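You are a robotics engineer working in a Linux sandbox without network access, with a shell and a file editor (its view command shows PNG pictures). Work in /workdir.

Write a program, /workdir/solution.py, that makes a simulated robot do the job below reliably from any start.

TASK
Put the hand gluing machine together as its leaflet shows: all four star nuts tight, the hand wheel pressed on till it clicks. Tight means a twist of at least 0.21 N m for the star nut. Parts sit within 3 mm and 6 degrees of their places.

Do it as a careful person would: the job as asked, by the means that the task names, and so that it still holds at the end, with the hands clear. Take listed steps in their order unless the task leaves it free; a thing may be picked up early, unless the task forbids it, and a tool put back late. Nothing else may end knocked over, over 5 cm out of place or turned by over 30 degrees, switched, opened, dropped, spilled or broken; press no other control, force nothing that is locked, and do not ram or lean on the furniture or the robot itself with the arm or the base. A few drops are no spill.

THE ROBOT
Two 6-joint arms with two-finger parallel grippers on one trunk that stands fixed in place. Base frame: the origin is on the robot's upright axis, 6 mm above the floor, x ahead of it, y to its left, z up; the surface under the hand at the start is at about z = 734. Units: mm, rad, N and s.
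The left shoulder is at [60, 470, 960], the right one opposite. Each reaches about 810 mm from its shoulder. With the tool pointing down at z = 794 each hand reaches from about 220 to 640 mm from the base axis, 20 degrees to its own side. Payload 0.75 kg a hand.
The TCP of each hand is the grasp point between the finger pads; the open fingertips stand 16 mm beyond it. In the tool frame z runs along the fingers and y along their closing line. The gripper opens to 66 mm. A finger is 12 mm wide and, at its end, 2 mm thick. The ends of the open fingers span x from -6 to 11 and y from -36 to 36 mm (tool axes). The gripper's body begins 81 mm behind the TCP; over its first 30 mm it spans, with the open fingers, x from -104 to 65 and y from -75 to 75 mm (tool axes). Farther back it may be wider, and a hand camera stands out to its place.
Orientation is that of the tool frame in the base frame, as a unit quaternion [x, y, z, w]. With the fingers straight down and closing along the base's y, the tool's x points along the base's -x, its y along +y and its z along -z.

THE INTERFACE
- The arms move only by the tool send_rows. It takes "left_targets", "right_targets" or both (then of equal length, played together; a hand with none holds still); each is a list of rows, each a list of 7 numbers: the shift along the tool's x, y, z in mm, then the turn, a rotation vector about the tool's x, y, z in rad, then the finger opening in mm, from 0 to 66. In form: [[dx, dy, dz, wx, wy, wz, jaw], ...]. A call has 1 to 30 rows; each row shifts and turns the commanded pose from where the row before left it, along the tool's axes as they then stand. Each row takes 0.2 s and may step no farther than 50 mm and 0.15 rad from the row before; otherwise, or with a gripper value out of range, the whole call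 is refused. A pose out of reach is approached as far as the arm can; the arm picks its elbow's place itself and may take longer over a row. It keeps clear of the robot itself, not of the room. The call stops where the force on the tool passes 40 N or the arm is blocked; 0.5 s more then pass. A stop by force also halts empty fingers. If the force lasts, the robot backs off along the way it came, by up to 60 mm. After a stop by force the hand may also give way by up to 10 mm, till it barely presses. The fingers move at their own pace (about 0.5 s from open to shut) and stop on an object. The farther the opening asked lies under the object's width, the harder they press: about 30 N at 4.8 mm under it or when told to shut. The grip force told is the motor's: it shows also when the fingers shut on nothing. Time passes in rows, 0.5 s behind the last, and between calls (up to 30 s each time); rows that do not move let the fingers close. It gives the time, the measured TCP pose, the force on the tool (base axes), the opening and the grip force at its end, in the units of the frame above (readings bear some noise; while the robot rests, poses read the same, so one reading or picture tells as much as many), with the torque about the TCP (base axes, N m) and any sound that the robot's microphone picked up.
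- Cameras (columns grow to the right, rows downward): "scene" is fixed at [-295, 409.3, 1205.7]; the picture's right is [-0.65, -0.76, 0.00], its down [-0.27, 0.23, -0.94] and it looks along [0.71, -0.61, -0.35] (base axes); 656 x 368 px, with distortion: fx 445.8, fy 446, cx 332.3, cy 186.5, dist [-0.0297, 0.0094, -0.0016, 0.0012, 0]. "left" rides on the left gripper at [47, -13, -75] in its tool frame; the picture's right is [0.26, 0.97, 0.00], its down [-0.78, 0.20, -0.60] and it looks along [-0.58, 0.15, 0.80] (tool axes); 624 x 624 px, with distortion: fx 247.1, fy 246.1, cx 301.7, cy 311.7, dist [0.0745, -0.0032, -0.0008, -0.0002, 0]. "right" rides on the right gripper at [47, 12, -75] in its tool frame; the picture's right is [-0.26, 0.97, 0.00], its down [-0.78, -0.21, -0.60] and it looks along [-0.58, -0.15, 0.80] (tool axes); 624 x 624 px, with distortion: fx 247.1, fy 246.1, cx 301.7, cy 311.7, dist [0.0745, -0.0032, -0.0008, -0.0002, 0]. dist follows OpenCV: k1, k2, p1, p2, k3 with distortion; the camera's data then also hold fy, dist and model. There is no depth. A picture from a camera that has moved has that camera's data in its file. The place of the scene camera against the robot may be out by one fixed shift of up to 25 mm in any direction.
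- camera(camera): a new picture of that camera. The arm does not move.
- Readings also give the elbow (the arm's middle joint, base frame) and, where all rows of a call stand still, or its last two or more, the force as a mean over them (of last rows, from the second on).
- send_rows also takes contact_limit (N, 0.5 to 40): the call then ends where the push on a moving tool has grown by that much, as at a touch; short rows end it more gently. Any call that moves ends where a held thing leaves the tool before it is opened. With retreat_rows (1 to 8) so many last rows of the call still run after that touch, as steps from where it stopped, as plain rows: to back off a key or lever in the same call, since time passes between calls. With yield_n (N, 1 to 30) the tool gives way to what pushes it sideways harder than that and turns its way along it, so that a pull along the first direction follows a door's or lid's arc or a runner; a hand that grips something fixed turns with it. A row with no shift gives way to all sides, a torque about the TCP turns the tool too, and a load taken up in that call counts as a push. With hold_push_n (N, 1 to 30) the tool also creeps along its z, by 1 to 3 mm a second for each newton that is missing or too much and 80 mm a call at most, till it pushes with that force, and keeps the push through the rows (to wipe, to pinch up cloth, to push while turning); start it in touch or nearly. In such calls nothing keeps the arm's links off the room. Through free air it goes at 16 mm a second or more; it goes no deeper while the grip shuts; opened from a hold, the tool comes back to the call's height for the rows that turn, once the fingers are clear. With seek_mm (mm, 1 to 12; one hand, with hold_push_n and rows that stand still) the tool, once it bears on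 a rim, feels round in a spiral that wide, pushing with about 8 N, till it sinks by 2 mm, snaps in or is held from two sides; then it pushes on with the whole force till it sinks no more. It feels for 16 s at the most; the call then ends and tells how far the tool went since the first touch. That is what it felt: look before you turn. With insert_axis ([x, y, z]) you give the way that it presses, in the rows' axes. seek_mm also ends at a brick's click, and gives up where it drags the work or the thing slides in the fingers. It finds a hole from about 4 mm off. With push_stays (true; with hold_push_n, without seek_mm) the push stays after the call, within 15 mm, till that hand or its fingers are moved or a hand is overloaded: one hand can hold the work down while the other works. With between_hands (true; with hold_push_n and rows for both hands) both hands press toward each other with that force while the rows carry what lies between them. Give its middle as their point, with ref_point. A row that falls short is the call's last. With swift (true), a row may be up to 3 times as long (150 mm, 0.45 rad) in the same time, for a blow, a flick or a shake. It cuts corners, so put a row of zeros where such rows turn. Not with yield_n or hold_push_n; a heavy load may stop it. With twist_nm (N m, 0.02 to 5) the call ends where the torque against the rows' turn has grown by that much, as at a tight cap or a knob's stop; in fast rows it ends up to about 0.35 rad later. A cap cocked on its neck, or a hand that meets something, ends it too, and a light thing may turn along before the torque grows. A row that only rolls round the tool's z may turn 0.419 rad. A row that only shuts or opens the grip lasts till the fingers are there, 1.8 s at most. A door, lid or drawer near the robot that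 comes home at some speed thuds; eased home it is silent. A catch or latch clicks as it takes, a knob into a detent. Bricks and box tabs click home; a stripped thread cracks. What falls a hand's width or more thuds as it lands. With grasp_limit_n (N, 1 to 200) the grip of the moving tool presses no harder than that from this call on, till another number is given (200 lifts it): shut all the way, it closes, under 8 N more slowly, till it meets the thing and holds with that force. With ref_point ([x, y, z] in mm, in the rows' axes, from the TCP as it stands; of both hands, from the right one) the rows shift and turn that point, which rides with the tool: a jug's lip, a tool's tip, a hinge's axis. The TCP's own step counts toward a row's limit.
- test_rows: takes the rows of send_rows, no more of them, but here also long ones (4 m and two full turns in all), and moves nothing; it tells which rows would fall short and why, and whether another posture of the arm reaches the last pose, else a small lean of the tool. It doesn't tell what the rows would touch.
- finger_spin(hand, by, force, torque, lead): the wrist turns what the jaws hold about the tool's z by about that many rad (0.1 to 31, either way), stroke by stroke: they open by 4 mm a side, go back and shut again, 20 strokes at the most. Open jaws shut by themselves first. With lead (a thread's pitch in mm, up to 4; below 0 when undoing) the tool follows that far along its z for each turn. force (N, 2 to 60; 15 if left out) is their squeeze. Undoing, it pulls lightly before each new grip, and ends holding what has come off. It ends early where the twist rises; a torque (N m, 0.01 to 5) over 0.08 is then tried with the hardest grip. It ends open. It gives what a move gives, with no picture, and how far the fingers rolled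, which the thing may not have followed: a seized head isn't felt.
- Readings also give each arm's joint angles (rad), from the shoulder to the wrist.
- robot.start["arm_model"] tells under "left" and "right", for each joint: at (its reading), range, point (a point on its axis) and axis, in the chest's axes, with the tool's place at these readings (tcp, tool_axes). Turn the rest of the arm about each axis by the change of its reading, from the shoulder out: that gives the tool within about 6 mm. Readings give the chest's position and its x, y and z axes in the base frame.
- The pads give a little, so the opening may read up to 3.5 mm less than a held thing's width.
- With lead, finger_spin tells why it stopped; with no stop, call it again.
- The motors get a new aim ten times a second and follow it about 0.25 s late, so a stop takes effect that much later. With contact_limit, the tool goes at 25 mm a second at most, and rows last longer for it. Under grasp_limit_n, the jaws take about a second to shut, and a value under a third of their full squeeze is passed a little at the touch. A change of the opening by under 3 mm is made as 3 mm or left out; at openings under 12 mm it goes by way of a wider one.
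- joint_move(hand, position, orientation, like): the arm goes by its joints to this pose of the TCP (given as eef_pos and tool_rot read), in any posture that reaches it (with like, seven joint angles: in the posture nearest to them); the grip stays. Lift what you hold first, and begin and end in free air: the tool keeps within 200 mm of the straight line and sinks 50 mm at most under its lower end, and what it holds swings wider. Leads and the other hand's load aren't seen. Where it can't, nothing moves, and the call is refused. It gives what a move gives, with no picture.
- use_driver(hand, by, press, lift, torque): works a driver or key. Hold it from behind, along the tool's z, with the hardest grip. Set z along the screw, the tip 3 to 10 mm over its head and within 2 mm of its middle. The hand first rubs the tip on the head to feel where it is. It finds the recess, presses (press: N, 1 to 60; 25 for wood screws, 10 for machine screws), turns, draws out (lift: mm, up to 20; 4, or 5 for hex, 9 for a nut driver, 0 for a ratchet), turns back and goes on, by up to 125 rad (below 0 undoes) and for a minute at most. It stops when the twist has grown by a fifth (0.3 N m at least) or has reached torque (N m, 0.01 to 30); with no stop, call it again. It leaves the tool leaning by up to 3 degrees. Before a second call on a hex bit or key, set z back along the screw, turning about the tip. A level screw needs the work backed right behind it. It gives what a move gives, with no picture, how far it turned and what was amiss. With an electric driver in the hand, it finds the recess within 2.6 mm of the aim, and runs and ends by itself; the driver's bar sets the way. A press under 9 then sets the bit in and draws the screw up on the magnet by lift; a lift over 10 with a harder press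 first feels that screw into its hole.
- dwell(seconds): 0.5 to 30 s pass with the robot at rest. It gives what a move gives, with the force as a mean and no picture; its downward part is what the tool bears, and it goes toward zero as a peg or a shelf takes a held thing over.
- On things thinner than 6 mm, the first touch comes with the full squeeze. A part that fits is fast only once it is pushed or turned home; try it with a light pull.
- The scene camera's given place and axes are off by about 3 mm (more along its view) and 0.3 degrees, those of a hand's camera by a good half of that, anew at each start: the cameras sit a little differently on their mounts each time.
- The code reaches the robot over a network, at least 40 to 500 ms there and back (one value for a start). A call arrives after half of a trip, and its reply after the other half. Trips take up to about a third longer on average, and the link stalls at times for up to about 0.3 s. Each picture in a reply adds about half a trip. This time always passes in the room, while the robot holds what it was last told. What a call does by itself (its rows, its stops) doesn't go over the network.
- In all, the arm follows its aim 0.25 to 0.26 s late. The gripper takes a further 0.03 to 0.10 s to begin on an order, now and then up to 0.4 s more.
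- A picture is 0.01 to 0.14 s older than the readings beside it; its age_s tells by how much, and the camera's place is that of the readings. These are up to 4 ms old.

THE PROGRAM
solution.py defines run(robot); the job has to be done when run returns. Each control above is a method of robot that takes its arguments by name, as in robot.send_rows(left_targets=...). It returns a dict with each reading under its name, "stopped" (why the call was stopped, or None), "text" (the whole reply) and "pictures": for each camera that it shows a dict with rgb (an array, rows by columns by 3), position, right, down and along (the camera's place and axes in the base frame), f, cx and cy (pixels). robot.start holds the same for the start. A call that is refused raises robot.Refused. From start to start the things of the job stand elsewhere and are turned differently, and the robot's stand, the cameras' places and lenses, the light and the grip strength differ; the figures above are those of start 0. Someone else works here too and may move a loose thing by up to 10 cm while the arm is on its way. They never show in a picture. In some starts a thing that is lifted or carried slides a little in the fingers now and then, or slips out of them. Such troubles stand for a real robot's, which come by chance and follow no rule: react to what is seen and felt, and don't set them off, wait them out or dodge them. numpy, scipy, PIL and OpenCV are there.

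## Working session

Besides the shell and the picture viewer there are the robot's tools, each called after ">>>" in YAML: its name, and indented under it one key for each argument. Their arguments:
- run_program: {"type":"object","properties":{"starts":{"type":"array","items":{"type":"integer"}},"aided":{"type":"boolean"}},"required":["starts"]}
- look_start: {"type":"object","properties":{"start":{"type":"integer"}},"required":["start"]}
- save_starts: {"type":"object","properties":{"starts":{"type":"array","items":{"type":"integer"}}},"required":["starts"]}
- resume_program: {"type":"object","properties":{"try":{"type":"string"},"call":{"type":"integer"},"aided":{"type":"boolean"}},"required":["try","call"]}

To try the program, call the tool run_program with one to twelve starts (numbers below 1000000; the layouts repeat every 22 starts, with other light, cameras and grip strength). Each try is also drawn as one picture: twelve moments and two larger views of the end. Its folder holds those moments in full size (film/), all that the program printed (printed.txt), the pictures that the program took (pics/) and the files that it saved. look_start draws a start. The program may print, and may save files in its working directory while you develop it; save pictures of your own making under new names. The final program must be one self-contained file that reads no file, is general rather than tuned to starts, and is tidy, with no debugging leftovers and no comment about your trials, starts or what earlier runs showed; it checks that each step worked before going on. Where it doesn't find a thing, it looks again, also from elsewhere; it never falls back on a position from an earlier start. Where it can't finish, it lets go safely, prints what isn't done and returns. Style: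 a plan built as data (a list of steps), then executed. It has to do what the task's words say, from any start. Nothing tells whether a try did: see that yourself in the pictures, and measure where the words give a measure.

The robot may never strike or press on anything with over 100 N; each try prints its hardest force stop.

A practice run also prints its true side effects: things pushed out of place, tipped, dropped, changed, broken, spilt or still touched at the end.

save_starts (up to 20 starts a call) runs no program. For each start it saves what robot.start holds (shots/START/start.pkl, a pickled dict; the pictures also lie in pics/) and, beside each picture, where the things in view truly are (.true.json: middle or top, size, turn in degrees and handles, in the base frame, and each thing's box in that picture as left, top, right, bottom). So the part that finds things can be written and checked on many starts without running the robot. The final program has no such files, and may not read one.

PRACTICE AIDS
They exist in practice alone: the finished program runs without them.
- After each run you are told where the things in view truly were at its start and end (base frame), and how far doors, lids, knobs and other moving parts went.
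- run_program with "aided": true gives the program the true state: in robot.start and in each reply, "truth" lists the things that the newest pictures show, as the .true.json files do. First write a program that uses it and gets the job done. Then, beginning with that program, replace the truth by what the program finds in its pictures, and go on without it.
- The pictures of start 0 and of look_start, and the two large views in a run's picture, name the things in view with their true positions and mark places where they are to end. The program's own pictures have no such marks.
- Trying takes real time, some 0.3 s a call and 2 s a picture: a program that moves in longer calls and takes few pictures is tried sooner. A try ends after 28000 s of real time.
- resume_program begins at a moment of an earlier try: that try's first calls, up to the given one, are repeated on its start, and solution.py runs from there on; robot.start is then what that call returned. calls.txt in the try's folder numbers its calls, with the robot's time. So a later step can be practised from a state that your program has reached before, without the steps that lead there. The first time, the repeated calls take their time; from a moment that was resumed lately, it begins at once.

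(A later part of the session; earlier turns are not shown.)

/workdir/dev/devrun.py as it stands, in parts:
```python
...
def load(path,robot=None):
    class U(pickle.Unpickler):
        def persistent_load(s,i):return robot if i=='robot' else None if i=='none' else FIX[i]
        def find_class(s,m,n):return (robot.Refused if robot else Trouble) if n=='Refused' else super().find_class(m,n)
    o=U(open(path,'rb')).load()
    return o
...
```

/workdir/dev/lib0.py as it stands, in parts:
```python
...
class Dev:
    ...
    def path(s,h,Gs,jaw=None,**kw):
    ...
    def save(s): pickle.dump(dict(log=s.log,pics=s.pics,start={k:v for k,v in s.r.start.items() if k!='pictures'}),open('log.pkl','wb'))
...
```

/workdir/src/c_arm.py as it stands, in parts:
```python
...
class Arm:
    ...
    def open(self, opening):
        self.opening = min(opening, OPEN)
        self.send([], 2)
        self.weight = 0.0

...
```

>>> run_program:
  starts: [322,323,324,325,326,327,328,329,330,331]
  aided: false

```text
start 322: the program ran to its end; ended at 1772 s after 959 calls; force stops 0; side effects: none; picture: runs/040_start322/film.png
truly, at the start (base frame, mm): small glue trough middle [315.0, -280.0, 763.0], turned -103.0 degrees; steel glue roller middle [475.0, -459.0, 772.0], turned 79.0 degrees; rubber top roller middle [449.0, -528.0, 772.0], turned 79.0 degrees; bearing block middle [484.0, -164.0, 766.0], turned -103.0 degrees; bearing block middle [603.0, -175.0, 766.0], turned -86.0 degrees; pressure pad middle [464.0, -105.0, 759.0], turned -18.0 degrees; rubber spring middle [534.0, -299.0, 753.0], turned 98.0 degrees; bridge bar middle [582.0, -26.0, 750.0], turned -72.0 degrees; bearing block middle [399.0, -100.0, 766.0], turned -113.0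 degrees; bearing block middle [529.0, -86.0, 766.0], turned -86.0 degrees; pressure pad middle [424.0, -161.0, 759.0], turned -108.0 degrees; rubber spring middle [568.0, -261.0, 753.0], turned 153.0 degrees; bridge bar middle [433.0, 106.0, 750.0], turned -108.0 degrees; feed plate middle [334.0, 2.0, 766.0], turned 17.0 degrees; stripper comb middle [359.0, -629.0, 766.0], turned -12.0 degrees; star nut middle [339.0, -161.0, 754.0], turned 53.0 degrees
truly, at the end (base frame, mm): small glue trough middle [440.0, -301.0, 775.0], turned -100.0 degrees; steel glue roller middle [439.0, -311.0, 804.0], turned 170.0 degrees; rubber top roller middle [441.0, -300.0, 845.0], turned 170.0 degrees; bearing block middle [427.0, -382.0, 832.0], turned 80.0 degrees; bearing block middle [455.0, -216.0, 832.0], turned -100.0 degrees; pressure pad middle [455.0, -216.0, 866.0], turned -100.0 degrees; rubber spring middle [427.0, -382.0, 879.0], turned -79.0 degrees; bridge bar middle [456.0, -216.0, 892.0], turned -100.0 degrees; bearing block middle [455.0, -216.0, 792.0], turned 80.0 degrees; bearing block middle [427.0, -382.0, 792.0], turned 80.0 degrees; pressure pad middle [427.0, -382.0, 866.0], turned -100.0 degrees; rubber spring middle [455.0, -215.0, 879.0], turned -169.0 degrees; bridge bar middle [428.0, -383.0, 892.0], turned 80.0 degrees; feed plate middle [393.0, -292.0, 827.0], turned -100.0 degrees; stripper comb middle [489.0, -308.0, 827.0], turned 80.0 degrees; star nut middle [484.0, -222.0, 906.0], turned -66.0 degrees
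The machine is put together.

start 323: the program ran to its end; ended at 2449 s after 1373 calls; force stops 0; side effects: none; picture: runs/040_start323/film.png
truly, at the start (base frame, mm): small glue trough middle [319.0, -130.0, 752.0], turned -87.0 degrees; steel glue roller middle [501.0, -346.0, 761.0], turned 85.0 degrees; rubber top roller middle [481.0, -416.0, 761.0], turned 85.0 degrees; bearing block middle [445.0, -40.0, 754.0], turned -94.0 degrees; bearing block middle [557.0, -23.0, 754.0], turned -100.0 degrees; pressure pad middle [596.0, -185.0, 748.0], turned -143.0 degrees; rubber spring middle [376.0, -42.0, 742.0], turned 22.0 degrees; bridge bar middle [491.0, 73.0, 739.0], turned -108.0 degrees; bearing block middle [475.0, 13.0, 754.0], turned -73.0 degrees; bearing block middle [594.0, 26.0, 754.0], turned -80.0 degrees; pressure pad middle [542.0, -131.0, 748.0], turned 178.0 degrees; rubber spring middle [302.0, -290.0, 742.0], turned 49.0 degrees; bridge bar middle [533.0, 148.0, 739.0], turned 61.0 degrees; feed plate middle [332.0, 109.0, 755.0], turned -3.0 degrees; stripper comb middle [444.0, -532.0, 755.0], turned -5.0 degrees; star nut middle [238.0, -117.0, 743.0], turned -93.0 degrees
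truly, at the end (base frame, mm): small glue trough middle [432.0, -199.0, 764.0], turned -89.0 degrees; steel glue roller middle [432.0, -209.0, 793.0], turned 1.0 degrees; rubber top roller middle [432.0, -199.0, 834.0], turned -179.0 degrees; bearing block middle [433.0, -282.0, 821.0], turned -89.0 degrees; bearing block middle [433.0, -281.0, 780.0], turned 90.0 degrees; pressure pad middle [431.0, -114.0, 855.0], turned -89.0 degrees; rubber spring middle [433.0, -281.0, 867.0], turned -140.0 degrees; bridge bar middle [434.0, -282.0, 881.0], turned 91.0 degrees; bearing block middle [431.0, -113.0, 780.0], turned -89.0 degrees; bearing block middle [431.0, -113.0, 821.0], turned 91.0 degrees; pressure pad middle [433.0, -281.0, 855.0], turned 91.0 degrees; rubber spring middle [431.0, -114.0, 867.0], turned -14.0 degrees; bridge bar middle [432.0, -114.0, 881.0], turned -89.0 degrees; feed plate middle [384.0, -198.0, 816.0], turned -89.0 degrees; stripper comb middle [481.0, -196.0, 816.0], turned 91.0 degrees; star nut middle [462.0, -281.0, 895.0], turned -159.0 degrees
trough between its locators: the trough has slid too far in the fingers
steel roller in the lower blocks: the steel roller has slid too far in the fingers
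steel roller in the lower blocks: the steel roller does not sit right
steel roller in the lower blocks: the steel roller stuck on its way in
pressure pad in the left slot: the pressure pad is not where it was
pressure pad in the right slot: the right arm was stopped: stopped in row 5 (right hand): the held thing left the tool; the commanded pose is now the measured one
The machine is put together.

start 324: the program ran to its end; ended at 2024 s after 1173 calls; force stops 0; side effects: none; picture: runs/040_start324/film.png
truly, at the start (base frame, mm): small glue trough middle [628.0, -169.0, 754.0], turned -71.0 degrees; steel glue roller middle [588.0, -387.0, 763.0], turned 89.0 degrees; rubber top roller middle [574.0, -459.0, 763.0], turned 89.0 degrees; bearing block middle [405.0, -35.0, 756.0], turned -99.0 degrees; bearing block middle [553.0, -48.0, 756.0], turned -56.0 degrees; pressure pad middle [373.0, -240.0, 749.0], turned -16.0 degrees; rubber spring middle [421.0, -100.0, 744.0], turned 46.0 degrees; bridge bar middle [608.0, 117.0, 741.0], turned 131.0 degrees; bearing block middle [482.0, 42.0, 756.0], turned -47.0 degrees; bearing block middle [608.0, 8.0, 756.0], turned -51.0 degrees; pressure pad middle [284.0, -140.0, 749.0], turned -30.0 degrees; rubber spring middle [541.0, 86.0, 744.0], turned -104.0 degrees; bridge bar middle [324.0, 135.0, 741.0], turned -68.0 degrees; feed plate middle [351.0, 66.0, 757.0], turned 12.0 degrees; stripper comb middle [617.0, -552.0, 757.0], turned 16.0 degrees; star nut middle [295.0, -214.0, 745.0], turned -68.0 degrees
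truly, at the end (base frame, mm): small glue trough middle [481.0, -230.0, 766.0], turned 98.0 degrees; steel glue roller middle [483.0, -242.0, 795.0], turned 7.0 degrees; rubber top roller middle [482.0, -232.0, 835.0], turned -173.0 degrees; bearing block middle [471.0, -147.0, 782.0], turned -83.0 degrees; bearing block middle [492.0, -314.0, 782.0], turned -83.0 degrees; pressure pad middle [493.0, -315.0, 856.0], turned 97.0 degrees; rubber spring middle [472.0, -147.0, 869.0], turned 115.0 degrees; bridge bar middle [493.0, -314.0, 883.0], turned 98.0 degrees; bearing block middle [471.0, -147.0, 823.0], turned -83.0 degrees; bearing block middle [492.0, -314.0, 823.0], turned -83.0 degrees; pressure pad middle [471.0, -147.0, 856.0], turned -83.0 degrees; rubber spring middle [493.0, -314.0, 869.0], turned 101.0 degrees; bridge bar middle [472.0, -147.0, 883.0], turned -83.0 degrees; feed plate middle [434.0, -238.0, 818.0], turned -83.0 degrees; stripper comb middle [530.0, -224.0, 818.0], turned 97.0 degrees; star nut middle [500.0, -144.0, 897.0], turned 135.0 degrees
bearing block high in the right slot: the bearing block is not where it was
bridge bar on the right studs: the bridge bar is not where it was
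The machine is put together.

start 325: the program ran to its end; ended at 1823 s after 1043 calls; force stops 0; side effects: none; picture: runs/040_start325/film.png
truly, at the start (base frame, mm): small glue trough middle [261.0, -222.0, 757.0], turned -124.0 degrees; steel glue roller middle [500.0, -427.0, 766.0], turned 75.0 degrees; rubber top roller middle [470.0, -493.0, 766.0], turned 75.0 degrees; bearing block middle [394.0, -35.0, 760.0], turned -128.0 degrees; bearing block middle [443.0, -99.0, 760.0], turned -79.0 degrees; pressure pad middle [434.0, 115.0, 753.0], turned -9.0 degrees; rubber spring middle [262.0, -347.0, 748.0], turned 39.0 degrees; bridge bar middle [587.0, 69.0, 744.0], turned 163.0 degrees; bearing block middle [574.0, -95.0, 760.0], turned -91.0 degrees; bearing block middle [497.0, 21.0, 760.0], turned -75.0 degrees; pressure pad middle [246.0, -84.0, 753.0], turned -9.0 degrees; rubber spring middle [302.0, -50.0, 748.0], turned -99.0 degrees; bridge bar middle [556.0, -196.0, 744.0], turned 84.0 degrees; feed plate middle [299.0, 79.0, 760.0], turned -21.0 degrees; stripper comb middle [441.0, -589.0, 760.0], turned -24.0 degrees; star nut middle [327.0, -117.0, 748.0], turned -139.0 degrees
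truly, at the end (base frame, mm): small glue trough middle [405.0, -241.0, 769.0], turned 80.0 degrees; steel glue roller middle [403.0, -253.0, 798.0], turned -10.0 degrees; rubber top roller middle [406.0, -240.0, 839.0], turned 170.0 degrees; bearing block middle [420.0, -158.0, 786.0], turned 80.0 degrees; bearing block middle [390.0, -325.0, 826.0], turned 80.0 degrees; pressure pad middle [390.0, -324.0, 860.0], turned -100.0 degrees; rubber spring middle [389.0, -324.0, 873.0], turned -151.0 degrees; bridge bar middle [391.0, -324.0, 886.0], turned 80.0 degrees; bearing block middle [390.0, -324.0, 786.0], turned -100.0 degrees; bearing block middle [420.0, -158.0, 826.0], turned -100.0 degrees; pressure pad middle [419.0, -158.0, 860.0], turned -100.0 degrees; rubber spring middle [419.0, -158.0, 873.0], turned -97.0 degrees; bridge bar middle [418.0, -159.0, 886.0], turned 80.0 degrees; feed plate middle [357.0, -233.0, 821.0], turned -100.0 degrees; stripper comb middle [453.0, -250.0, 821.0], turned 80.0 degrees; star nut middle [419.0, -329.0, 900.0], turned 140.0 degrees
bearing block low in the right slot: the bearing block is not where it was
The machine is put together.

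start 326: the program ran to its end; ended at 779 s after 386 calls; force stops 0; side effects: none; picture: runs/040_start326/film.png
truly, at the start (base frame, mm): small glue trough middle [225.0, -161.0, 764.0], turned -129.0 degrees; steel glue roller middle [326.0, -511.0, 773.0], turned 65.0 degrees; rubber top roller middle [284.0, -571.0, 773.0], turned 65.0 degrees; bearing block middle [455.0, -195.0, 767.0], turned -126.0 degrees; bearing block middle [509.0, -234.0, 767.0], turned -123.0 degrees; pressure pad middle [416.0, -124.0, 760.0], turned -109.0 degrees; rubber spring middle [463.0, -299.0, 755.0], turned 9.0 degrees; bridge bar middle [541.0, -121.0, 751.0], turned -97.0 degrees; bearing block middle [490.0, -159.0, 767.0], turned -119.0 degrees; bearing block middle [555.0, -200.0, 767.0], turned -122.0 degrees; pressure pad middle [407.0, -382.0, 760.0], turned 106.0 degrees; rubber spring middle [363.0, -5.0, 755.0], turned -80.0 degrees; bridge bar middle [582.0, -47.0, 751.0], turned -114.0 degrees; feed plate middle [401.0, 41.0, 767.0], turned -35.0 degrees; stripper comb middle [145.0, -595.0, 767.0], turned -23.0 degrees; star nut middle [391.0, -182.0, 755.0], turned -27.0 degrees
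truly, at the end (base frame, mm): small glue trough middle [226.0, -162.0, 764.0], turned -130.0 degrees; steel glue roller middle [326.0, -511.0, 773.0], turned 65.0 degrees; rubber top roller middle [284.0, -571.0, 773.0], turned 65.0 degrees; bearing block middle [455.0, -195.0, 767.0], turned -126.0 degrees; bearing block middle [379.0, -248.0, 793.0], turned 54.0 degrees; pressure pad middle [416.0, -124.0, 760.0], turned -109.0 degrees; rubber spring middle [463.0, -299.0, 755.0], turned 9.0 degrees; bridge bar middle [541.0, -121.0, 751.0], turned -97.0 degrees; bearing block middle [490.0, -159.0, 767.0], turned -119.0 degrees; bearing block middle [281.0, -385.0, 793.0], turned 55.0 degrees; pressure pad middle [407.0, -382.0, 760.0], turned 106.0 degrees; rubber spring middle [363.0, -5.0, 755.0], turned -80.0 degrees; bridge bar middle [582.0, -47.0, 751.0], turned -114.0 degrees; feed plate middle [401.0, 41.0, 767.0], turned -35.0 degrees; stripper comb middle [145.0, -595.0, 767.0], turned -23.0 degrees; star nut middle [391.0, -182.0, 755.0], turned -27.0 degrees
trough between its locators: the right arm was stopped: stopped in row 6 (right hand): the held thing left the tool; the commanded pose is now the measured one
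trough between its locators: the right arm was stopped: stopped in row 6 (right hand): the held thing left the tool; the commanded pose is now the measured one
trough between its locators: the right arm was stopped: stopped in row 6 (right hand): the held thing left the tool; the commanded pose is now the measured one
trough between its locators: the right arm was stopped: stopped in row 6 (right hand): the held thing left the tool; the commanded pose is now the measured one
trough between its locators: the right arm was stopped: stopped in row 6 (right hand): the held thing left the tool; the commanded pose is now the measured one
trough between its locators: the right arm was stopped: stopped in row 6 (right hand): the held thing left the tool; the commanded pose is now the measured one
trough between its locators: the right arm was stopped: stopped in row 6 (right hand): the held thing left the tool; the commanded pose is now the measured one
trough between its locators: the right arm was stopped: stopped in row 6 (right hand): the held thing left the tool; the commanded pose is now the measured one
trough between its locators: the right arm was stopped: stopped in row 6 (right hand): the held thing left the tool; the commanded pose is now the measured one
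trough between its locators: the right arm was stopped: stopped in row 6 (right hand): the held thing left the tool; the commanded pose is now the measured one
Stopping: too many tries
Not done: trough between its locators
Not done: steel roller in the lower blocks
Not done: bearing block high in the left slot
Not done: bearing block high in the right slot
Not done: rubber roller in the upper blocks
Not done: pressure pad in the left slot
Not done: pressure pad in the right slot
Not done: rubber spring on the left pad
Not done: rubber spring on the right pad
Not done: bridge bar on the left studs
Not done: bridge bar on the right studs
Not done: star nut tight on the rear left stud
Not done: star nut tight on the front left stud
Not done: star nut tight on the rear right stud
Not done: star nut tight on the front right stud
Not done: stripper comb on the rear pins
Not done: feed plate on the front pins
Not done: hand wheel clicked onto the shaft

start 327: the program ran to its end; ended at 1800 s after 1105 calls; force stops 0; side effects: none; picture: runs/040_start327/film.png
truly, at the start (base frame, mm): small glue trough middle [272.0, -209.0, 763.0], turned -69.0 degrees; steel glue roller middle [470.0, -319.0, 772.0], turned 101.0 degrees; rubber top roller middle [471.0, -392.0, 772.0], turned 101.0 degrees; bearing block middle [312.0, -25.0, 766.0], turned -92.0 degrees; bearing block middle [565.0, -44.0, 766.0], turned -104.0 degrees; pressure pad middle [299.0, -76.0, 759.0], turned -45.0 degrees; rubber spring middle [531.0, -190.0, 753.0], turned 0.0 degrees; bridge bar middle [498.0, 75.0, 750.0], turned -101.0 degrees; bearing block middle [509.0, -35.0, 766.0], turned -108.0 degrees; bearing block middle [440.0, 5.0, 766.0], turned -103.0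 degrees; pressure pad middle [379.0, -36.0, 759.0], turned -62.0 degrees; rubber spring middle [565.0, -155.0, 753.0], turned 27.0 degrees; bridge bar middle [515.0, 188.0, 750.0], turned 94.0 degrees; feed plate middle [332.0, 151.0, 766.0], turned -27.0 degrees; stripper comb middle [512.0, -493.0, 766.0], turned 14.0 degrees; star nut middle [306.0, 41.0, 754.0], turned 22.0 degrees
truly, at the end (base frame, mm): small glue trough middle [411.0, -177.0, 775.0], turned -89.0 degrees; steel glue roller middle [411.0, -188.0, 804.0], turned 180.0 degrees; rubber top roller middle [412.0, -178.0, 845.0], turned -180.0 degrees; bearing block middle [411.0, -92.0, 792.0], turned -90.0 degrees; bearing block middle [411.0, -261.0, 832.0], turned -90.0 degrees; pressure pad middle [410.0, -92.0, 866.0], turned -90.0 degrees; rubber spring middle [410.0, -92.0, 879.0], turned -16.0 degrees; bridge bar middle [412.0, -261.0, 892.0], turned 90.0 degrees; bearing block middle [411.0, -92.0, 832.0], turned -90.0 degrees; bearing block middle [411.0, -261.0, 792.0], turned 90.0 degrees; pressure pad middle [410.0, -261.0, 866.0], turned 90.0 degrees; rubber spring middle [410.0, -260.0, 879.0], turned 145.0 degrees; bridge bar middle [411.0, -92.0, 892.0], turned 90.0 degrees; feed plate middle [362.0, -176.0, 827.0], turned -90.0 degrees; stripper comb middle [459.0, -177.0, 827.0], turned 90.0 degrees; star nut middle [382.0, -93.0, 906.0], turned -14.0 degrees
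The machine is put together.

start 328: the program ran to its end; ended at 1825 s after 947 calls; force stops 0; side effects: none; picture: runs/040_start328/film.png
truly, at the start (base frame, mm): small glue trough middle [293.0, -307.0, 762.0], turned -68.0 degrees; steel glue roller middle [520.0, -395.0, 771.0], turned 85.0 degrees; rubber top roller middle [501.0, -466.0, 771.0], turned 85.0 degrees; bearing block middle [450.0, -65.0, 764.0], turned -74.0 degrees; bearing block middle [610.0, -157.0, 764.0], turned -75.0 degrees; pressure pad middle [614.0, -62.0, 757.0], turned -51.0 degrees; rubber spring middle [509.0, -104.0, 752.0], turned -120.0 degrees; bridge bar middle [299.0, -172.0, 749.0], turned -1.0 degrees; bearing block middle [405.0, 9.0, 764.0], turned -73.0 degrees; bearing block middle [538.0, 4.0, 764.0], turned -55.0 degrees; pressure pad middle [546.0, -164.0, 757.0], turned 3.0 degrees; rubber spring middle [503.0, -48.0, 752.0], turned -155.0 degrees; bridge bar middle [625.0, 127.0, 749.0], turned 48.0 degrees; feed plate middle [379.0, 99.0, 765.0], turned -27.0 degrees; stripper comb middle [516.0, -564.0, 765.0], turned 3.0 degrees; star nut middle [346.0, -74.0, 753.0], turned -112.0 degrees
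truly, at the end (base frame, mm): small glue trough middle [432.0, -247.0, 774.0], turned -86.0 degrees; steel glue roller middle [433.0, -257.0, 803.0], turned 4.0 degrees; rubber top roller middle [433.0, -244.0, 843.0], turned -176.0 degrees; bearing block middle [438.0, -330.0, 790.0], turned -86.0 degrees; bearing block middle [428.0, -161.0, 831.0], turned -86.0 degrees; pressure pad middle [427.0, -161.0, 865.0], turned -87.0 degrees; rubber spring middle [437.0, -329.0, 877.0], turned 53.0 degrees; bridge bar middle [428.0, -162.0, 891.0], turned 93.0 degrees; bearing block middle [427.0, -161.0, 790.0], turned 94.0 degrees; bearing block middle [438.0, -329.0, 831.0], turned -86.0 degrees; pressure pad middle [437.0, -329.0, 865.0], turned 94.0 degrees; rubber spring middle [427.0, -161.0, 877.0], turned 3.0 degrees; bridge bar middle [438.0, -329.0, 891.0], turned -86.0 degrees; feed plate middle [385.0, -248.0, 826.0], turned -86.0 degrees; stripper comb middle [481.0, -242.0, 826.0], turned 93.0 degrees; star nut middle [456.0, -160.0, 905.0], turned 96.0 degrees
The machine is put together.

start 329: the program ran to its end; ended at 2957 s after 1649 calls; force stops 1, the hardest at 47 N; side effects: none; picture: runs/040_start329/film.png
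truly, at the start (base frame, mm): small glue trough middle [325.0, -150.0, 750.0], turned -73.0 degrees; steel glue roller middle [523.0, -247.0, 759.0], turned 113.0 degrees; rubber top roller middle [540.0, -318.0, 759.0], turned 113.0 degrees; bearing block middle [438.0, 32.0, 752.0], turned -103.0 degrees; bearing block middle [584.0, 37.0, 752.0], turned -64.0 degrees; pressure pad middle [595.0, -15.0, 745.0], turned 84.0 degrees; rubber spring middle [649.0, -56.0, 740.0], turned 179.0 degrees; bridge bar middle [636.0, 86.0, 737.0], turned -177.0 degrees; bearing block middle [408.0, 103.0, 752.0], turned -99.0 degrees; bearing block middle [526.0, 18.0, 752.0], turned -91.0 degrees; pressure pad middle [288.0, 118.0, 745.0], turned 94.0 degrees; rubber spring middle [499.0, 223.0, 740.0], turned -17.0 degrees; bridge bar middle [540.0, 149.0, 737.0], turned 47.0 degrees; feed plate middle [347.0, 190.0, 753.0], turned 10.0 degrees; stripper comb middle [604.0, -438.0, 753.0], turned 2.0 degrees; star nut middle [316.0, 62.0, 741.0], turned -69.0 degrees
truly, at the end (base frame, mm): small glue trough middle [470.0, -117.0, 762.0], turned -81.0 degrees; steel glue roller middle [473.0, -127.0, 791.0], turned -172.0 degrees; rubber top roller middle [471.0, -117.0, 831.0], turned -172.0 degrees; bearing block middle [483.0, -199.0, 778.0], turned -82.0 degrees; bearing block middle [458.0, -34.0, 819.0], turned 98.0 degrees; pressure pad middle [483.0, -200.0, 852.0], turned 98.0 degrees; rubber spring middle [459.0, -33.0, 865.0], turned 97.0 degrees; bridge bar middle [483.0, -198.0, 879.0], turned -82.0 degrees; bearing block middle [459.0, -33.0, 778.0], turned -82.0 degrees; bearing block middle [483.0, -199.0, 819.0], turned 98.0 degrees; pressure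 pad middle [459.0, -34.0, 852.0], turned -81.0 degrees; rubber spring middle [482.0, -200.0, 865.0], turned -78.0 degrees; bridge bar middle [459.0, -32.0, 879.0], turned -82.0 degrees; feed plate middle [422.0, -124.0, 814.0], turned -81.0 degrees; stripper comb middle [519.0, -109.0, 814.0], turned 99.0 degrees; star nut middle [430.0, -38.0, 893.0], turned -53.0 degrees
pressure pad in the right slot: the left arm was stopped: stopped in row 5 (left hand): the force on the tool passed its limit at 47 N (the readings are from after the stop); the commanded pose is now the measured one
bridge bar on the right studs: the bridge bar is not where it was
The machine is put together.

start 330: the program ran to its end; ended at 2282 s after 1108 calls; force stops 2, the hardest at 40 N; side effects: none; picture: runs/040_start330/film.png
truly, at the start (base frame, mm): small glue trough middle [253.0, -154.0, 754.0], turned -89.0 degrees; steel glue roller middle [471.0, -359.0, 763.0], turned 100.0 degrees; rubber top roller middle [470.0, -432.0, 763.0], turned 100.0 degrees; bearing block middle [394.0, -8.0, 756.0], turned -94.0 degrees; bearing block middle [572.0, -104.0, 756.0], turned -90.0 degrees; pressure pad middle [334.0, -38.0, 749.0], turned -22.0 degrees; rubber spring middle [456.0, 169.0, 744.0], turned 130.0 degrees; bridge bar middle [565.0, 107.0, 741.0], turned 112.0 degrees; bearing block middle [514.0, -41.0, 756.0], turned -104.0 degrees; bearing block middle [459.0, -65.0, 756.0], turned -93.0 degrees; pressure pad middle [389.0, -80.0, 749.0], turned -114.0 degrees; rubber spring middle [309.0, 57.0, 744.0], turned 25.0 degrees; bridge bar middle [336.0, 192.0, 741.0], turned 73.0 degrees; feed plate middle [385.0, 108.0, 757.0], turned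 -5.0 degrees; stripper comb middle [399.0, -542.0, 757.0], turned -29.0 degrees; star nut middle [330.0, -99.0, 745.0], turned 52.0 degrees
truly, at the end (base frame, mm): small glue trough middle [425.0, -213.0, 766.0], turned 86.0 degrees; steel glue roller middle [423.0, -225.0, 795.0], turned 175.0 degrees; rubber top roller middle [425.0, -215.0, 835.0], turned 176.0 degrees; bearing block middle [418.0, -297.0, 782.0], turned -94.0 degrees; pressure pad middle [431.0, -129.0, 856.0], turned -94.0 degrees; rubber spring middle [419.0, -297.0, 869.0], turned 36.0 degrees; bridge bar middle [419.0, -297.0, 883.0], turned -94.0 degrees; bearing block middle [432.0, -129.0, 822.0], turned -95.0 degrees; bearing block middle [418.0, -298.0, 822.0], turned 86.0 degrees; pressure pad middle [418.0, -297.0, 856.0], turned -95.0 degrees; rubber spring middle [431.0, -129.0, 869.0], turned 104.0 degrees; bridge bar middle [431.0, -130.0, 883.0], turned 85.0 degrees; feed plate middle [377.0, -210.0, 818.0], turned -95.0 degrees; stripper comb middle [474.0, -217.0, 818.0], turned 85.0 degrees; star nut middle [389.0, -295.0, 897.0], turned -16.0 degrees; star nut middle [460.0, -132.0, 897.0], turned -172.0 degrees
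bearing block high in the right slot: the right arm was stopped: stopped in row 6 (right hand): the held thing left the tool; the commanded pose is now the measured one
The machine is put together.

start 331: the program ran to its end; ended at 3075 s after 1904 calls; force stops 0; side effects: none; picture: runs/040_start331/film.png
truly, at the start (base frame, mm): small glue trough middle [312.0, -134.0, 756.0], turned -75.0 degrees; steel glue roller middle [588.0, -252.0, 765.0], turned 88.0 degrees; rubber top roller middle [573.0, -324.0, 765.0], turned 88.0 degrees; bearing block middle [491.0, 36.0, 758.0], turned -118.0 degrees; bearing block middle [572.0, 76.0, 758.0], turned -62.0 degrees; pressure pad middle [455.0, 213.0, 751.0], turned -154.0 degrees; bridge bar middle [463.0, 100.0, 743.0], turned -91.0 degrees; bearing block middle [353.0, 111.0, 758.0], turned -110.0 degrees; bearing block middle [561.0, 131.0, 758.0], turned -70.0 degrees; pressure pad middle [531.0, 186.0, 751.0], turned -25.0 degrees; rubber spring middle [257.0, -11.0, 746.0], turned 6.0 degrees; bridge bar middle [359.0, 265.0, 743.0], turned 110.0 degrees; feed plate middle [329.0, 183.0, 759.0], turned 13.0 degrees; stripper comb middle [526.0, -452.0, 759.0], turned 8.0 degrees; star nut middle [380.0, 59.0, 747.0], turned 78.0 degrees; star nut middle [306.0, 18.0, 747.0], turned -70.0 degrees
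truly, at the end (base frame, mm): small glue trough middle [476.0, -113.0, 768.0], turned 100.0 degrees; steel glue roller middle [478.0, -123.0, 797.0], turned 10.0 degrees; rubber top roller middle [476.0, -111.0, 837.0], turned -170.0 degrees; bearing block middle [462.0, -30.0, 825.0], turned 100.0 degrees; bearing block middle [491.0, -195.0, 825.0], turned 100.0 degrees; pressure pad middle [462.0, -30.0, 858.0], turned 100.0 degrees; rubber spring middle [491.0, -194.0, 871.0], turned -113.0 degrees; bridge bar middle [463.0, -30.0, 885.0], turned 100.0 degrees; bearing block middle [491.0, -196.0, 784.0], turned 100.0 degrees; pressure pad middle [491.0, -195.0, 858.0], turned -80.0 degrees; rubber spring middle [462.0, -30.0, 871.0], turned -98.0 degrees; bridge bar middle [490.0, -195.0, 885.0], turned -80.0 degrees; feed plate middle [428.0, -121.0, 820.0], turned -80.0 degrees; stripper comb middle [523.0, -105.0, 820.0], turned 100.0 degrees; star nut middle [462.0, -200.0, 899.0], turned -55.0 degrees; star nut middle [491.0, -25.0, 899.0], turned -147.0 degrees
bearing block low in the left slot: the bearing block is not where it was
trough between its locators: the trough has slid too far in the fingers
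trough between its locators: the trough has slid too far in the fingers
trough between its locators: the trough does not sit right
rubber spring on the right pad: the rubber spring has slipped out of the fingers
The machine is put together.
```

```bash
cd /workdir; cat dev/fp.py; sed -n 1,196p src/h_work.py
```

```text
"""rebuild the job's bench from the pictures of a run of the built program"""
from an import *
import json,types
def rawpics(run,start):
    out=[]
    for f in sorted(glob.glob(rundir(run,start)+'/pics/*.png'),key=lambda f:int(os.path.basename(f).split('_')[0])):
        n,name=os.path.basename(f)[:-4].split('_')
        if int(n):out.append((int(n),name,f))
    return out
def camcalls(run,start):return [int(l.split()[0]) for l in open(rundir(run,start)+'/calls.txt') if l.split()[-1]=='camera']
def mkpic(J,r,width=66):
    n,name,f=r;d=json.load(open(f[:-4]+'.json'));d['rgb']=cv2.imread(f)[...,::-1];w=J.w[name]
    p=Picture(d,w.chain,w.nominal.inverse(read_camera(d)@inv(w.chain.mount))[0],width);p.id=n;return p
def rebuilt(run,start,n=24,fresh=False):
    c=f'/workdir/dev/cal/j{run}_{start}.pkl'
    if os.path.exists(c) and not fresh:J=load(c);J.bench.kept=None,None;return J
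    R=Count.__new__(Count);R.start=pickle.load(open(f'/workdir/shots/{start}/start.pkl','rb'));R.Refused=Trouble
    J=Job(R);J.w={w.name:w for w in J.workers.values()};P=[mkpic(J,r) for r in rawpics(run,start)[:n]]
    J.bench=B=Bench(list(J.workers),P)
    for w in J.w.values():w.bench=B
    B.take_stock(P);dump(J,c);return J
def dry(J,first=0,v=False):
    B=J.bench;out=[];nm=lambda k:k.name.split()[-1][:3]
    for i,st in enumerate(PLAN):
        if i<first:continue
        J.steps=PLAN[i:];J.failed=[]
        if not B.loose(st.kind):out.append(nm(st.kind)+':missing');continue
        o=nm(st.kind)+':'
        for J.tries in range(8):
            m=J.choose(st);fin=m.step
            if not np.isfinite(m.cost):o+='X';break
            k=m.thing.kind
            o+=('('+nm(k)+')')*(k is not st.kind)+'%.0f%s'%(m.cost,J.workers[m.chain].name[0])+'~'*m.grasp.rough
            m.thing.pose=m.target
            if fin:m.thing.fitted=True;break
            o+='>'
        if m.cost>4.5 or '>' in o:out.append(o)
    return ' '.join(out)
if __name__=='__main__':
    J=rebuilt(int(sys.argv[1]),int(sys.argv[2]));B=J.bench
    print(B.frame[:3,3],heading(B.frame[:3,0])/DEG)
    for t in B.things:print(t.kind.name,t.middle,apply(inv(B.frame),t.middle),['%.1f'%min(map(COST,picks_of(J.workers,B.bare_terrain(PLAN[:n]),t))) for n in (0,5,6,12)] if t.kind.shape.radius<50 else '')
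    print(dry(J))
from g_plan import *
# ---------------------------------------------------------------- handling parts

def show(*a):  #DEV
    for f in SHOW: f(*a)  #DEV
SHOW = []  #DEV
def mm(v): return v * [1, 1, 1, 1 / DEG, 1 / DEG, 1 / DEG]  #DEV
PADS = np.array([3.5, 0, 9])                        # the middle of the finger pads, in the tool's axes
TIPS = np.array([4.5, 0, 16])                       # and that of the fingertips
SNUG = np.array([2, 0.7, 2, 0.015, 0.06, 0.015])    # the slack in the pose of a part that is pinched squarely,
SLID = np.array([7, 0.7, 7, 0.02, 0.35, 0.02])      # of one that has slid in the fingers,
ASKEW = np.array([6, 2, 6, 0.3, 0.3, 0.4])          # and of one that is held anyhow
LEAD = 0.2                  # how far a nut sinks per rad
NOTCH = np.pi / NUT.folds   # the turn after which the fingers fit a nut again
TIGHT = 0.39                # the twist, as read with the wrist's friction, that leaves a nut well over 0.21 N m


class Worker(Arm):
    """An arm that picks parts up, measures them in its fingers, puts them in place and drives them home."""

    def __init__(self, robot, name):
        super().__init__(robot, name)
        self.bench = None
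        self.load = None        # the part in the fingers,
        self.held = np.eye(4)   # its pose in the tool's axes,
        self.hold_width = 0.0   # and the opening at which it was last seen there
        self.way_out = []       # near a seat, the tool's poses from there back into free air

    def travel(self, tool):
        """Takes the hand, with what it holds, over everything to a pose."""
        points = hand_points(max(self.width, self.opening) + 3)
        if self.load:
            points = np.vstack([points, apply(self.held, thinned(self.load.kind.shape.cloud, 8))])
        goal, room = self.chain.inverse(tool)
        if room < -0.2:
            raise NoWay(f"the {self.name} arm does not reach")
        if abs(goal - self.goal).max() > 0.02:
            across, down = route(self.chain, self.bench.terrain(), self.goal, goal, points)
            self.regain_aim()
            self.follow(self.paced(across, 38), rest=1)
            if len(down) > 1:
                self.follow(self.paced(down, 22), rest=1)

    def relax(self, rest=0):
        """Stops pressing on whatever the hand touches."""
        with contextlib.suppress(Stopped):
            self.follow([self.angles], free=False, rest=rest)

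    def rise(self, height):
        self.follow(self.paced([self.angles, raised(self.chain, self.angles, height, leaning=True)], 12))

    def hold(self):
        """The present hold on the part, as the only one of a set of grasps."""
        return Grasps(inv(self.held)[None], np.array([self.width]), np.zeros(1))

    def holding(self):
        """Whether the fingers still have their load: they have hardly moved, or nothing else is near them."""
        alone = self.bench.terrain().clearance(self.tool[None], hand_points(self.width))[0] >= 8
        return self.width > min(self.hold_width / 2, 2) and (alone or abs(self.width - self.hold_width) < 3)

    def tool_for(self, place):
        """The tool's pose that has the held part at a pose in free air, or as nearly as the arm reaches."""
        return self.chain.leaning(place @ inv(self.held))

    def measure(self, thing, pictures):
        """Refines the pose of a loose part."""
        shape = thing.kind.shape
        slack = np.array([6, 6, 2, 0.01, 0.01, 0.15])
        place, score = fit(shape, thing.pose, pictures, slack, screens=self.bench.screens(thing), reach=4)
        log("   measure", thing.kind.name, mm(difference(place, thing.pose)), "%.2f" % score)  #DEV
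        show("measure", pictures[-1], [(shape, place)], score)  #DEV
        if score < thing.kind.proof:
            raise self.bench.lose(thing, "is not where it was")
        thing.pose = place

    def measure_load(self, picture, slack=SLID):
        """Finds the pose of the part in the fingers, also where it has slid; returns whether it was seen."""
        kind, axes, screens = self.load.kind, picture.tool @ pose(PADS), self.bench.screens()
        shape, prior = kind.shape, picture.tool @ self.held
        guesses = scattered(shape, np.array([prior] * 3000), slack, axes, np.random.default_rng(0))
        guesses = [prior, *guesses[:5], *self.bench.likeliest(kind, [picture], guesses, slack / np.repeat([7, 0.35], 3), axes)[:5]]
        fits = [fit(shape, prior, [picture], SNUG, axes, screens), best_fit(shape, guesses, [picture], slack, axes, screens, prior=prior)]
        snug, slid = (support(shape, found, [picture], screens) for found in fits)
        place, score = fits[int(slid > 1.12 * snug and fits[1][1] > fits[0][1] + 0.02)]
        log("   in hand", mm(difference(inv(picture.tool) @ place, self.held)), "%.2f" % score, "WIDE %.2f" % fits[0][1] if score != fits[0][1] else "")  #DEV
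        show("inhand", picture, [(shape, place)], score)  #DEV
        if score < 0.6:
            self.send([], 2)
        if not self.holding():
            raise Trouble(f"the {kind.name} has slipped out of the fingers")
        if score > 0.42:
            self.held, self.hold_width = inv(picture.tool) @ place, self.width
        return score > 0.42

    def sighted_frame(self, picture, frame, point):
        """The machine's frame as this arm sees it from near a point of it."""
        screens = self.bench.screens()[1:] + ([(self.load.kind.shape, picture.tool @ self.held)] if self.load else [])
        slack = np.array([3, 3, 3, 0.005, 0.005, 0.005])
        place, score = fit(FRAME, frame, [picture], slack, frame @ pose(point), screens)
        log("   frame", mm(difference(inv(frame) @ place @ pose(point), pose(point))), "%.2f" % score)  #DEV
        show("frame", picture, [(FRAME, place)] + screens[-1:], score)  #DEV
        return place if score > 0.3 else frame

    def close_in(self, move):
        """Brings the open fingers round a part under the camera's eye."""
        thing, grasp, width = move.thing, move.grasp.tools, move.grasp.widths
        thing.pose = move.origin
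        tool = thing.pose @ grasp
        roomy = self.bench.terrain(thing).clearance(tool[None], hand_points(width + 18))[0] >= 5
        self.opening = min(width + (18 if roomy and abs(tool[2, 1]) < 0.1 else PICK_SPARE), OPEN)
        rim = apply(thing.pose, thing.kind.shape.corners)[:, 2].max() - apply(tool, hand_points(self.opening))[:, 2].min()
        above = (min(rim, 25) + 4) * Z
        self.travel(shifted(tool, above + 20 * Z))
        pictures = [self.picture()]
        self.measure(thing, pictures)
        self.line(shifted(thing.pose @ grasp, above))
        self.measure(thing, pictures + [self.picture()])
        tool = thing.pose @ grasp
        self.settle(shifted(tool, above), PADS, (1.5, 1.5, 3))
        self.line(tool, 10)
        self.settle(tool, PADS, (1, 1, 1.2), 3)
        if norm(apply(self.tool, PADS) - apply(tool, PADS)) > 6:
            raise Trouble(f"the fingers did not get round the {thing.kind.name}")

    def pick(self, move):
        """Pinches a part and lifts it clear."""
        thing, grasp = move.thing, move.grasp
        self.close_in(move)
        slip = difference(inv(thing.pose @ grasp.tools) @ self.tool, np.eye(4))
        if grasp.rough:
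            self.shut(5)
        self.shut(thing.kind.grip)
        log("   gripped", self.width, grasp.widths, mm(slip))  #DEV
        if not (self.width > 4 if grasp.rough else max(grasp.widths - 4.5, 1) < self.width < grasp.widths + 3):
            raise self.bench.lose(thing, "was missed by the fingers")
        self.bench.things.remove(thing)
        self.load, self.hold_width, thing.clicked, self.sounds = thing, self.width, False, ""
        self.held = inv(grasp.tools @ pose(slip[:3] * [1, 0, 1], slip[3:] * Y))
        if grasp.rough:
            self.held = shifted(self.held, -Y * apply(self.held, thing.kind.shape.middle) * (thing.kind is not BAR))
        depths = PLATFORM.max(0) + 6 - abs(apply(thing.pose, thing.kind.shape.cloud))
        under_platform = depths[:, 0].max(where=depths[:, 1] > 0, initial=0)
        if under_platform > 0:
            self.line(shifted(self.tool, (under_platform, 0, 1.5)), 6, free=False)
        before, self.weight = self.tool, thing.kind.weight
        self.line(shifted(before, 35 * Z), 10)
        if self.weight and self.tool[2, 3] < before[2, 3] + 10:
            self.chain.strength -= 0.5
            self.line(before, free=False)
            self.let_go(thing.pose, PICK_SPARE, 45)
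            raise Trouble(f"the {thing.kind.name} is too heavy at this reach")
        self.measure_load(self.picture(), ASKEW if grasp.rough else SLID)

    def let_go(self, place, spare, height):
        """Leaves the held part at a pose, and lifts the hand."""
        self.load.pose = place
        self.bench.things.append(self.load)
        self.load, self.way_out = None, []
        self.relax()
        self.open(self.width + spare)
        self.rise(height)

    def back_off(self):
        """After trouble, frees the hand and lifts it."""
        self.relax(rest=3)
        way_out, self.way_out = self.way_out, []
        if self.load and not self.holding():
            if not way_out:
                self.load.pose = self.tool @ self.held
            self.bench.missing.append(self.load)
            self.load = None
        if not self.load and not self.opening:
            self.open(self.width + PICK_SPARE)
        for tool in way_out if self.load else ():
            self.line(tool, 8, free=False)
        self.rise(30)

    def advance(self, target, way, speed=5):
        """Moves the held part to a pose against `way`; returns by how much something keeps it back."""
        self.line(target @ inv(self.held), speed, free=False)
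        lag = self.miss()[:3] @ way
        if lag < 2:
            self.learn()
        return lag

    def set_down(self, move):
        """Sets the held part down on the bench."""
        thing = self.load
        self.travel(shifted(move.target, 35 * Z) @ inv(self.held))
        self.measure_load(self.picture())
        above = shifted(move.target, 6 * Z) @ inv(self.held)
        self.line(above)
        self.settle(above, self.held[:3, 3], (2, 2, 2))
        for depth in (1, 4, 7):
            if self.advance(shifted(move.target, -depth * Z), Z) > 1.5:
                break
```

View /workdir/runs/040_start326/film.png

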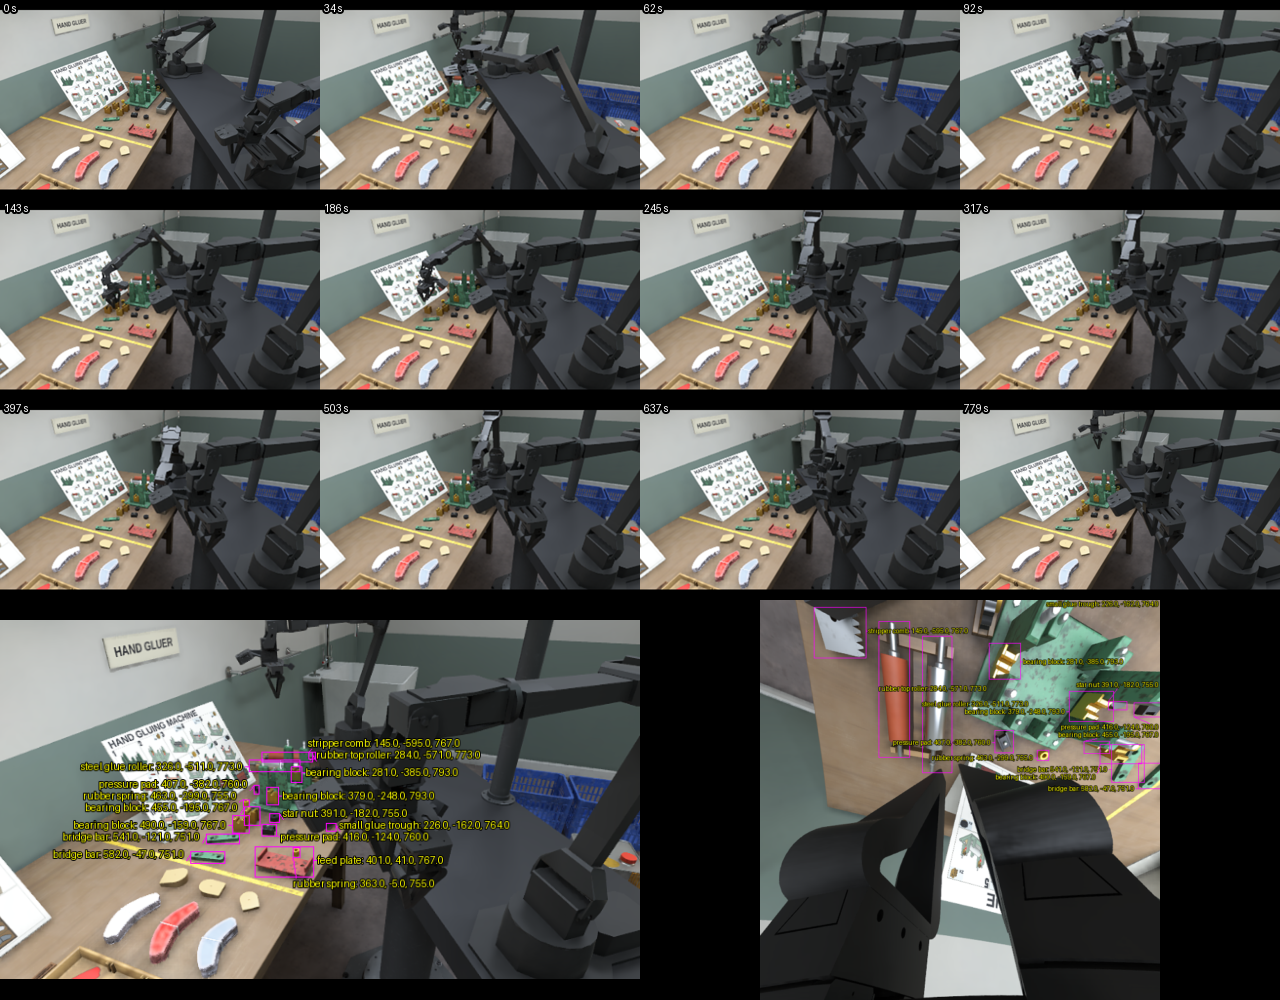

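>>> save_starts:
  starts: [326]

```text
shots/326: start.pkl, pics/000_scene.true.json, pics/000_right.true.json, pics/000_left.true.json
```

```bash
cd /workdir/dev; python - <<'E'
import json,glob
seen=set()
for f in glob.glob('/workdir/shots/326/pics/*.true.json'):
    d=json.load(open(f))
    L=d if isinstance(d,list) else d.get('things',d)
    for t in L:
        k=(t.get('name'),tuple(t.get('middle',t.get('top',[]))))
        if k not in seen:seen.add(k);print(k,t.get('size'),t.get('turn'))
E
OMP_NUM_THREADS=1 timeout 500 python fp.py 40 326; sed -n 95,150p ../runs/040_start326/calls.txt | tr '\n' ';'
```

```text
('small glue trough', ()) [140.0, 60.0, 36.0] None
('steel glue roller', ()) [40.0, 40.0, 222.0] None
('rubber top roller', ()) [40.0, 40.0, 196.0] None
('bearing block', ()) [23.0, 36.0, 41.0] None
('pressure pad', ()) [23.0, 36.0, 27.0] None
('rubber spring', ()) [18.0, 17.0, 16.0] None
('bridge bar', ()) [22.0, 86.0, 10.0] None
('feed plate', ()) [128.0, 57.0, 18.0] None
('stripper comb', ()) [128.0, 57.0, 18.0] None
('star nut', ()) [30.0, 29.0, 18.0] None
[ 335.7 -316.2  746.6] -35.611474312728944
trough [ 229.3 -161.4  763.7] [-176.7   63.9   17.1] 
rubber roller [ 290.7 -571.2  773.6] [ 111.9 -233.5   27. ] 
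feed plate [405.1  41.2 767.4] [-151.7  330.9   20.8] 
steel roller [ 332.  -511.8  774.7] [ 110.9 -161.2   28.2] 
bridge bar [586.5 -45.2 751.7] [ 46.1 366.3   5.2] ['4.1', '4.1', '4.1', '4.1']
bridge bar [ 545.4 -119.3  752. ] [ 55.8 282.1   5.4] ['0.7', '0.7', '0.7', '0.7']
rubber spring [ 468.2 -297.9  754.9] [97.1 92.   8.3] ['2.4', '2.4', '2.4', '3.5']
rubber spring [367.4  -4.5 755.1] [-155.7  271.8    8.6] ['0.6', '0.6', '0.6', '0.6']
bearing block [ 560.  -198.8  766.6] [114. 226.  20.] ['0.2', '0.2', '0.2', '0.2']
bearing block [ 514.2 -233.   766.6] [ 96.7 171.6  20. ] ['0.1', '0.1', '0.1', '0.1']
bearing block [ 494.7 -158.1  766.9] [ 37.2 221.1  20.3] ['0.1', '0.1', '0.1', '0.1']
bearing block [ 459.8 -194.2  766.8] [ 29.9 171.4  20.2] ['0.8', '0.8', '0.8', '0.8']
pressure pad [ 421.1 -123.4  760.4] [-42.8 206.5  13.9] ['0.1', '0.1', '0.1', '0.1']
pressure pad [ 412.5 -381.5  760.4] [100.4  -8.4  13.8] ['5.0', '5.0', '5.0', '5.0']
star nut [361.2 -84.5 755.1] [-114.2  203.2    8.5] ['0.1', '0.1', '0.1', '0.1']
star nut [ 395.4 -180.9  755.8] [-30.3 144.7   9.2] ['0.4', '0.4', '0.4', '0.4']
tro:5r pad:7r bar:8l>2r nut:missing nut:missing com:missing whe:missing
95 205.3 s send_rows;96 205.6 s camera;97 207.1 s send_rows;98 208.6 s send_rows;99 210.0 s send_rows;100 210.2 s camera;101 211.8 s send_rows;102 213.3 s send_rows;103 215.0 s send_rows;104 216.6 s send_rows;105 218.3 s send_rows;106 220.1 s send_rows;107 221.1 s send_rows;108 222.2 s send_rows;109 223.9 s send_rows;110 224.1 s camera;111 230.9 s send_rows;112 232.8 s send_rows;113 233.1 s camera;114 234.7 s send_rows;115 234.9 s camera;116 236.6 s send_rows;117 237.5 s send_rows;118 238.8 s send_rows;119 241.3 s send_rows;120 243.8 s send_rows;121 245.3 s send_rows;122 247.1 s send_rows;123 248.8 s send_rows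;124 250.0 s joint_move;125 254.1 s send_rows;126 256.1 s send_rows;127 256.3 s camera;128 260.8 s send_rows;129 261.0 s camera;130 264.3 s send_rows;131 265.8 s send_rows;132 266.1 s camera;133 269.1 s send_rows;134 270.6 s send_rows;135 270.9 s camera;136 273.4 s send_rows;137 273.6 s camera;138 284.4 s send_rows;139 288.5 s send_rows;140 290.8 s send_rows;141 291.0 s camera;142 293.6 s send_rows;143 295.7 s send_rows;144 295.9 s camera;145 301.0 s send_rows;146 302.9 s send_rows;147 303.1 s camera;148 307.1 s send_rows;149 308.7 s send_rows;150 308.9 s camera;
```

```bash
cd /workdir; cat > /tmp/e.py <<'E'
import glob,sys,os
from PIL import Image,ImageDraw
fs=sorted(glob.glob(f'/workdir/runs/040_start326/pics/*.png'),key=lambda p:int(os.path.basename(p).split('_')[0]))
print([os.path.basename(f)[:-4] for f in fs])
fs=[fs[i] for i in (15,16,17,18,19,20)]+fs[-14:]
W=Image.new('RGB',(5*340,4*340))
for i,f in enumerate(fs):
    im=Image.open(f).convert('RGB')
    w,h=im.size
    im=im.resize((340,340),Image.LANCZOS)
    ImageDraw.Draw(im).text((4,4),f'{os.path.basename(f)}',fill='yellow')
    W.paste(im,(i%5*340,i//5*340))
W.save('/tmp/a.png')
E
rm -f /tmp/a.png; python /tmp/e.py
```

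```text
['000_scene', '000_left', '000_right', '005_left', '007_left', '010_left', '012_left', '015_left', '017_left', '020_left', '022_left', '025_left', '029_right', '031_right', '034_right', '037_right', '039_right', '042_right', '044_right', '047_right', '049_right', '052_right', '055_right', '057_right', '060_right', '063_right', '065_right', '069_right', '071_right', '079_right', '083_right', '087_right', '101_right', '105_right', '107_right', '114_right', '117_right', '122_right', '133_right', '137_right', '139_right', '152_right', '155_right', '158_right', '161_right', '163_right', '168_right', '171_right', '175_right', '178_right', '182_right', '184_right', '203_right', '205_right', '208_right', '210_right', '213_right', '217_right', '219_right', '232_right', '234_right', '236_right', '238_right', '241_right', '245_right', '247_right', '259_right', '262_right', '264_right', '266_right', '268_right', '272_right', '274_right', '290_right', '293_right', '296_right', '298_right', '301_right', '306_right', '308_right', '319_right', '323_right', '326_right', '329_right', '332_right', '335_right', '338_right', '349_right', '352_right', '354_right', '357_right', '360_right', '363_right', '365_right', '377_right', '379_right', '382_right', '384_right', '386_right', '389_right', '391_right', '404_right', '406_right', '408_right', '410_right', '413_right', '417_right', '419_right']
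```

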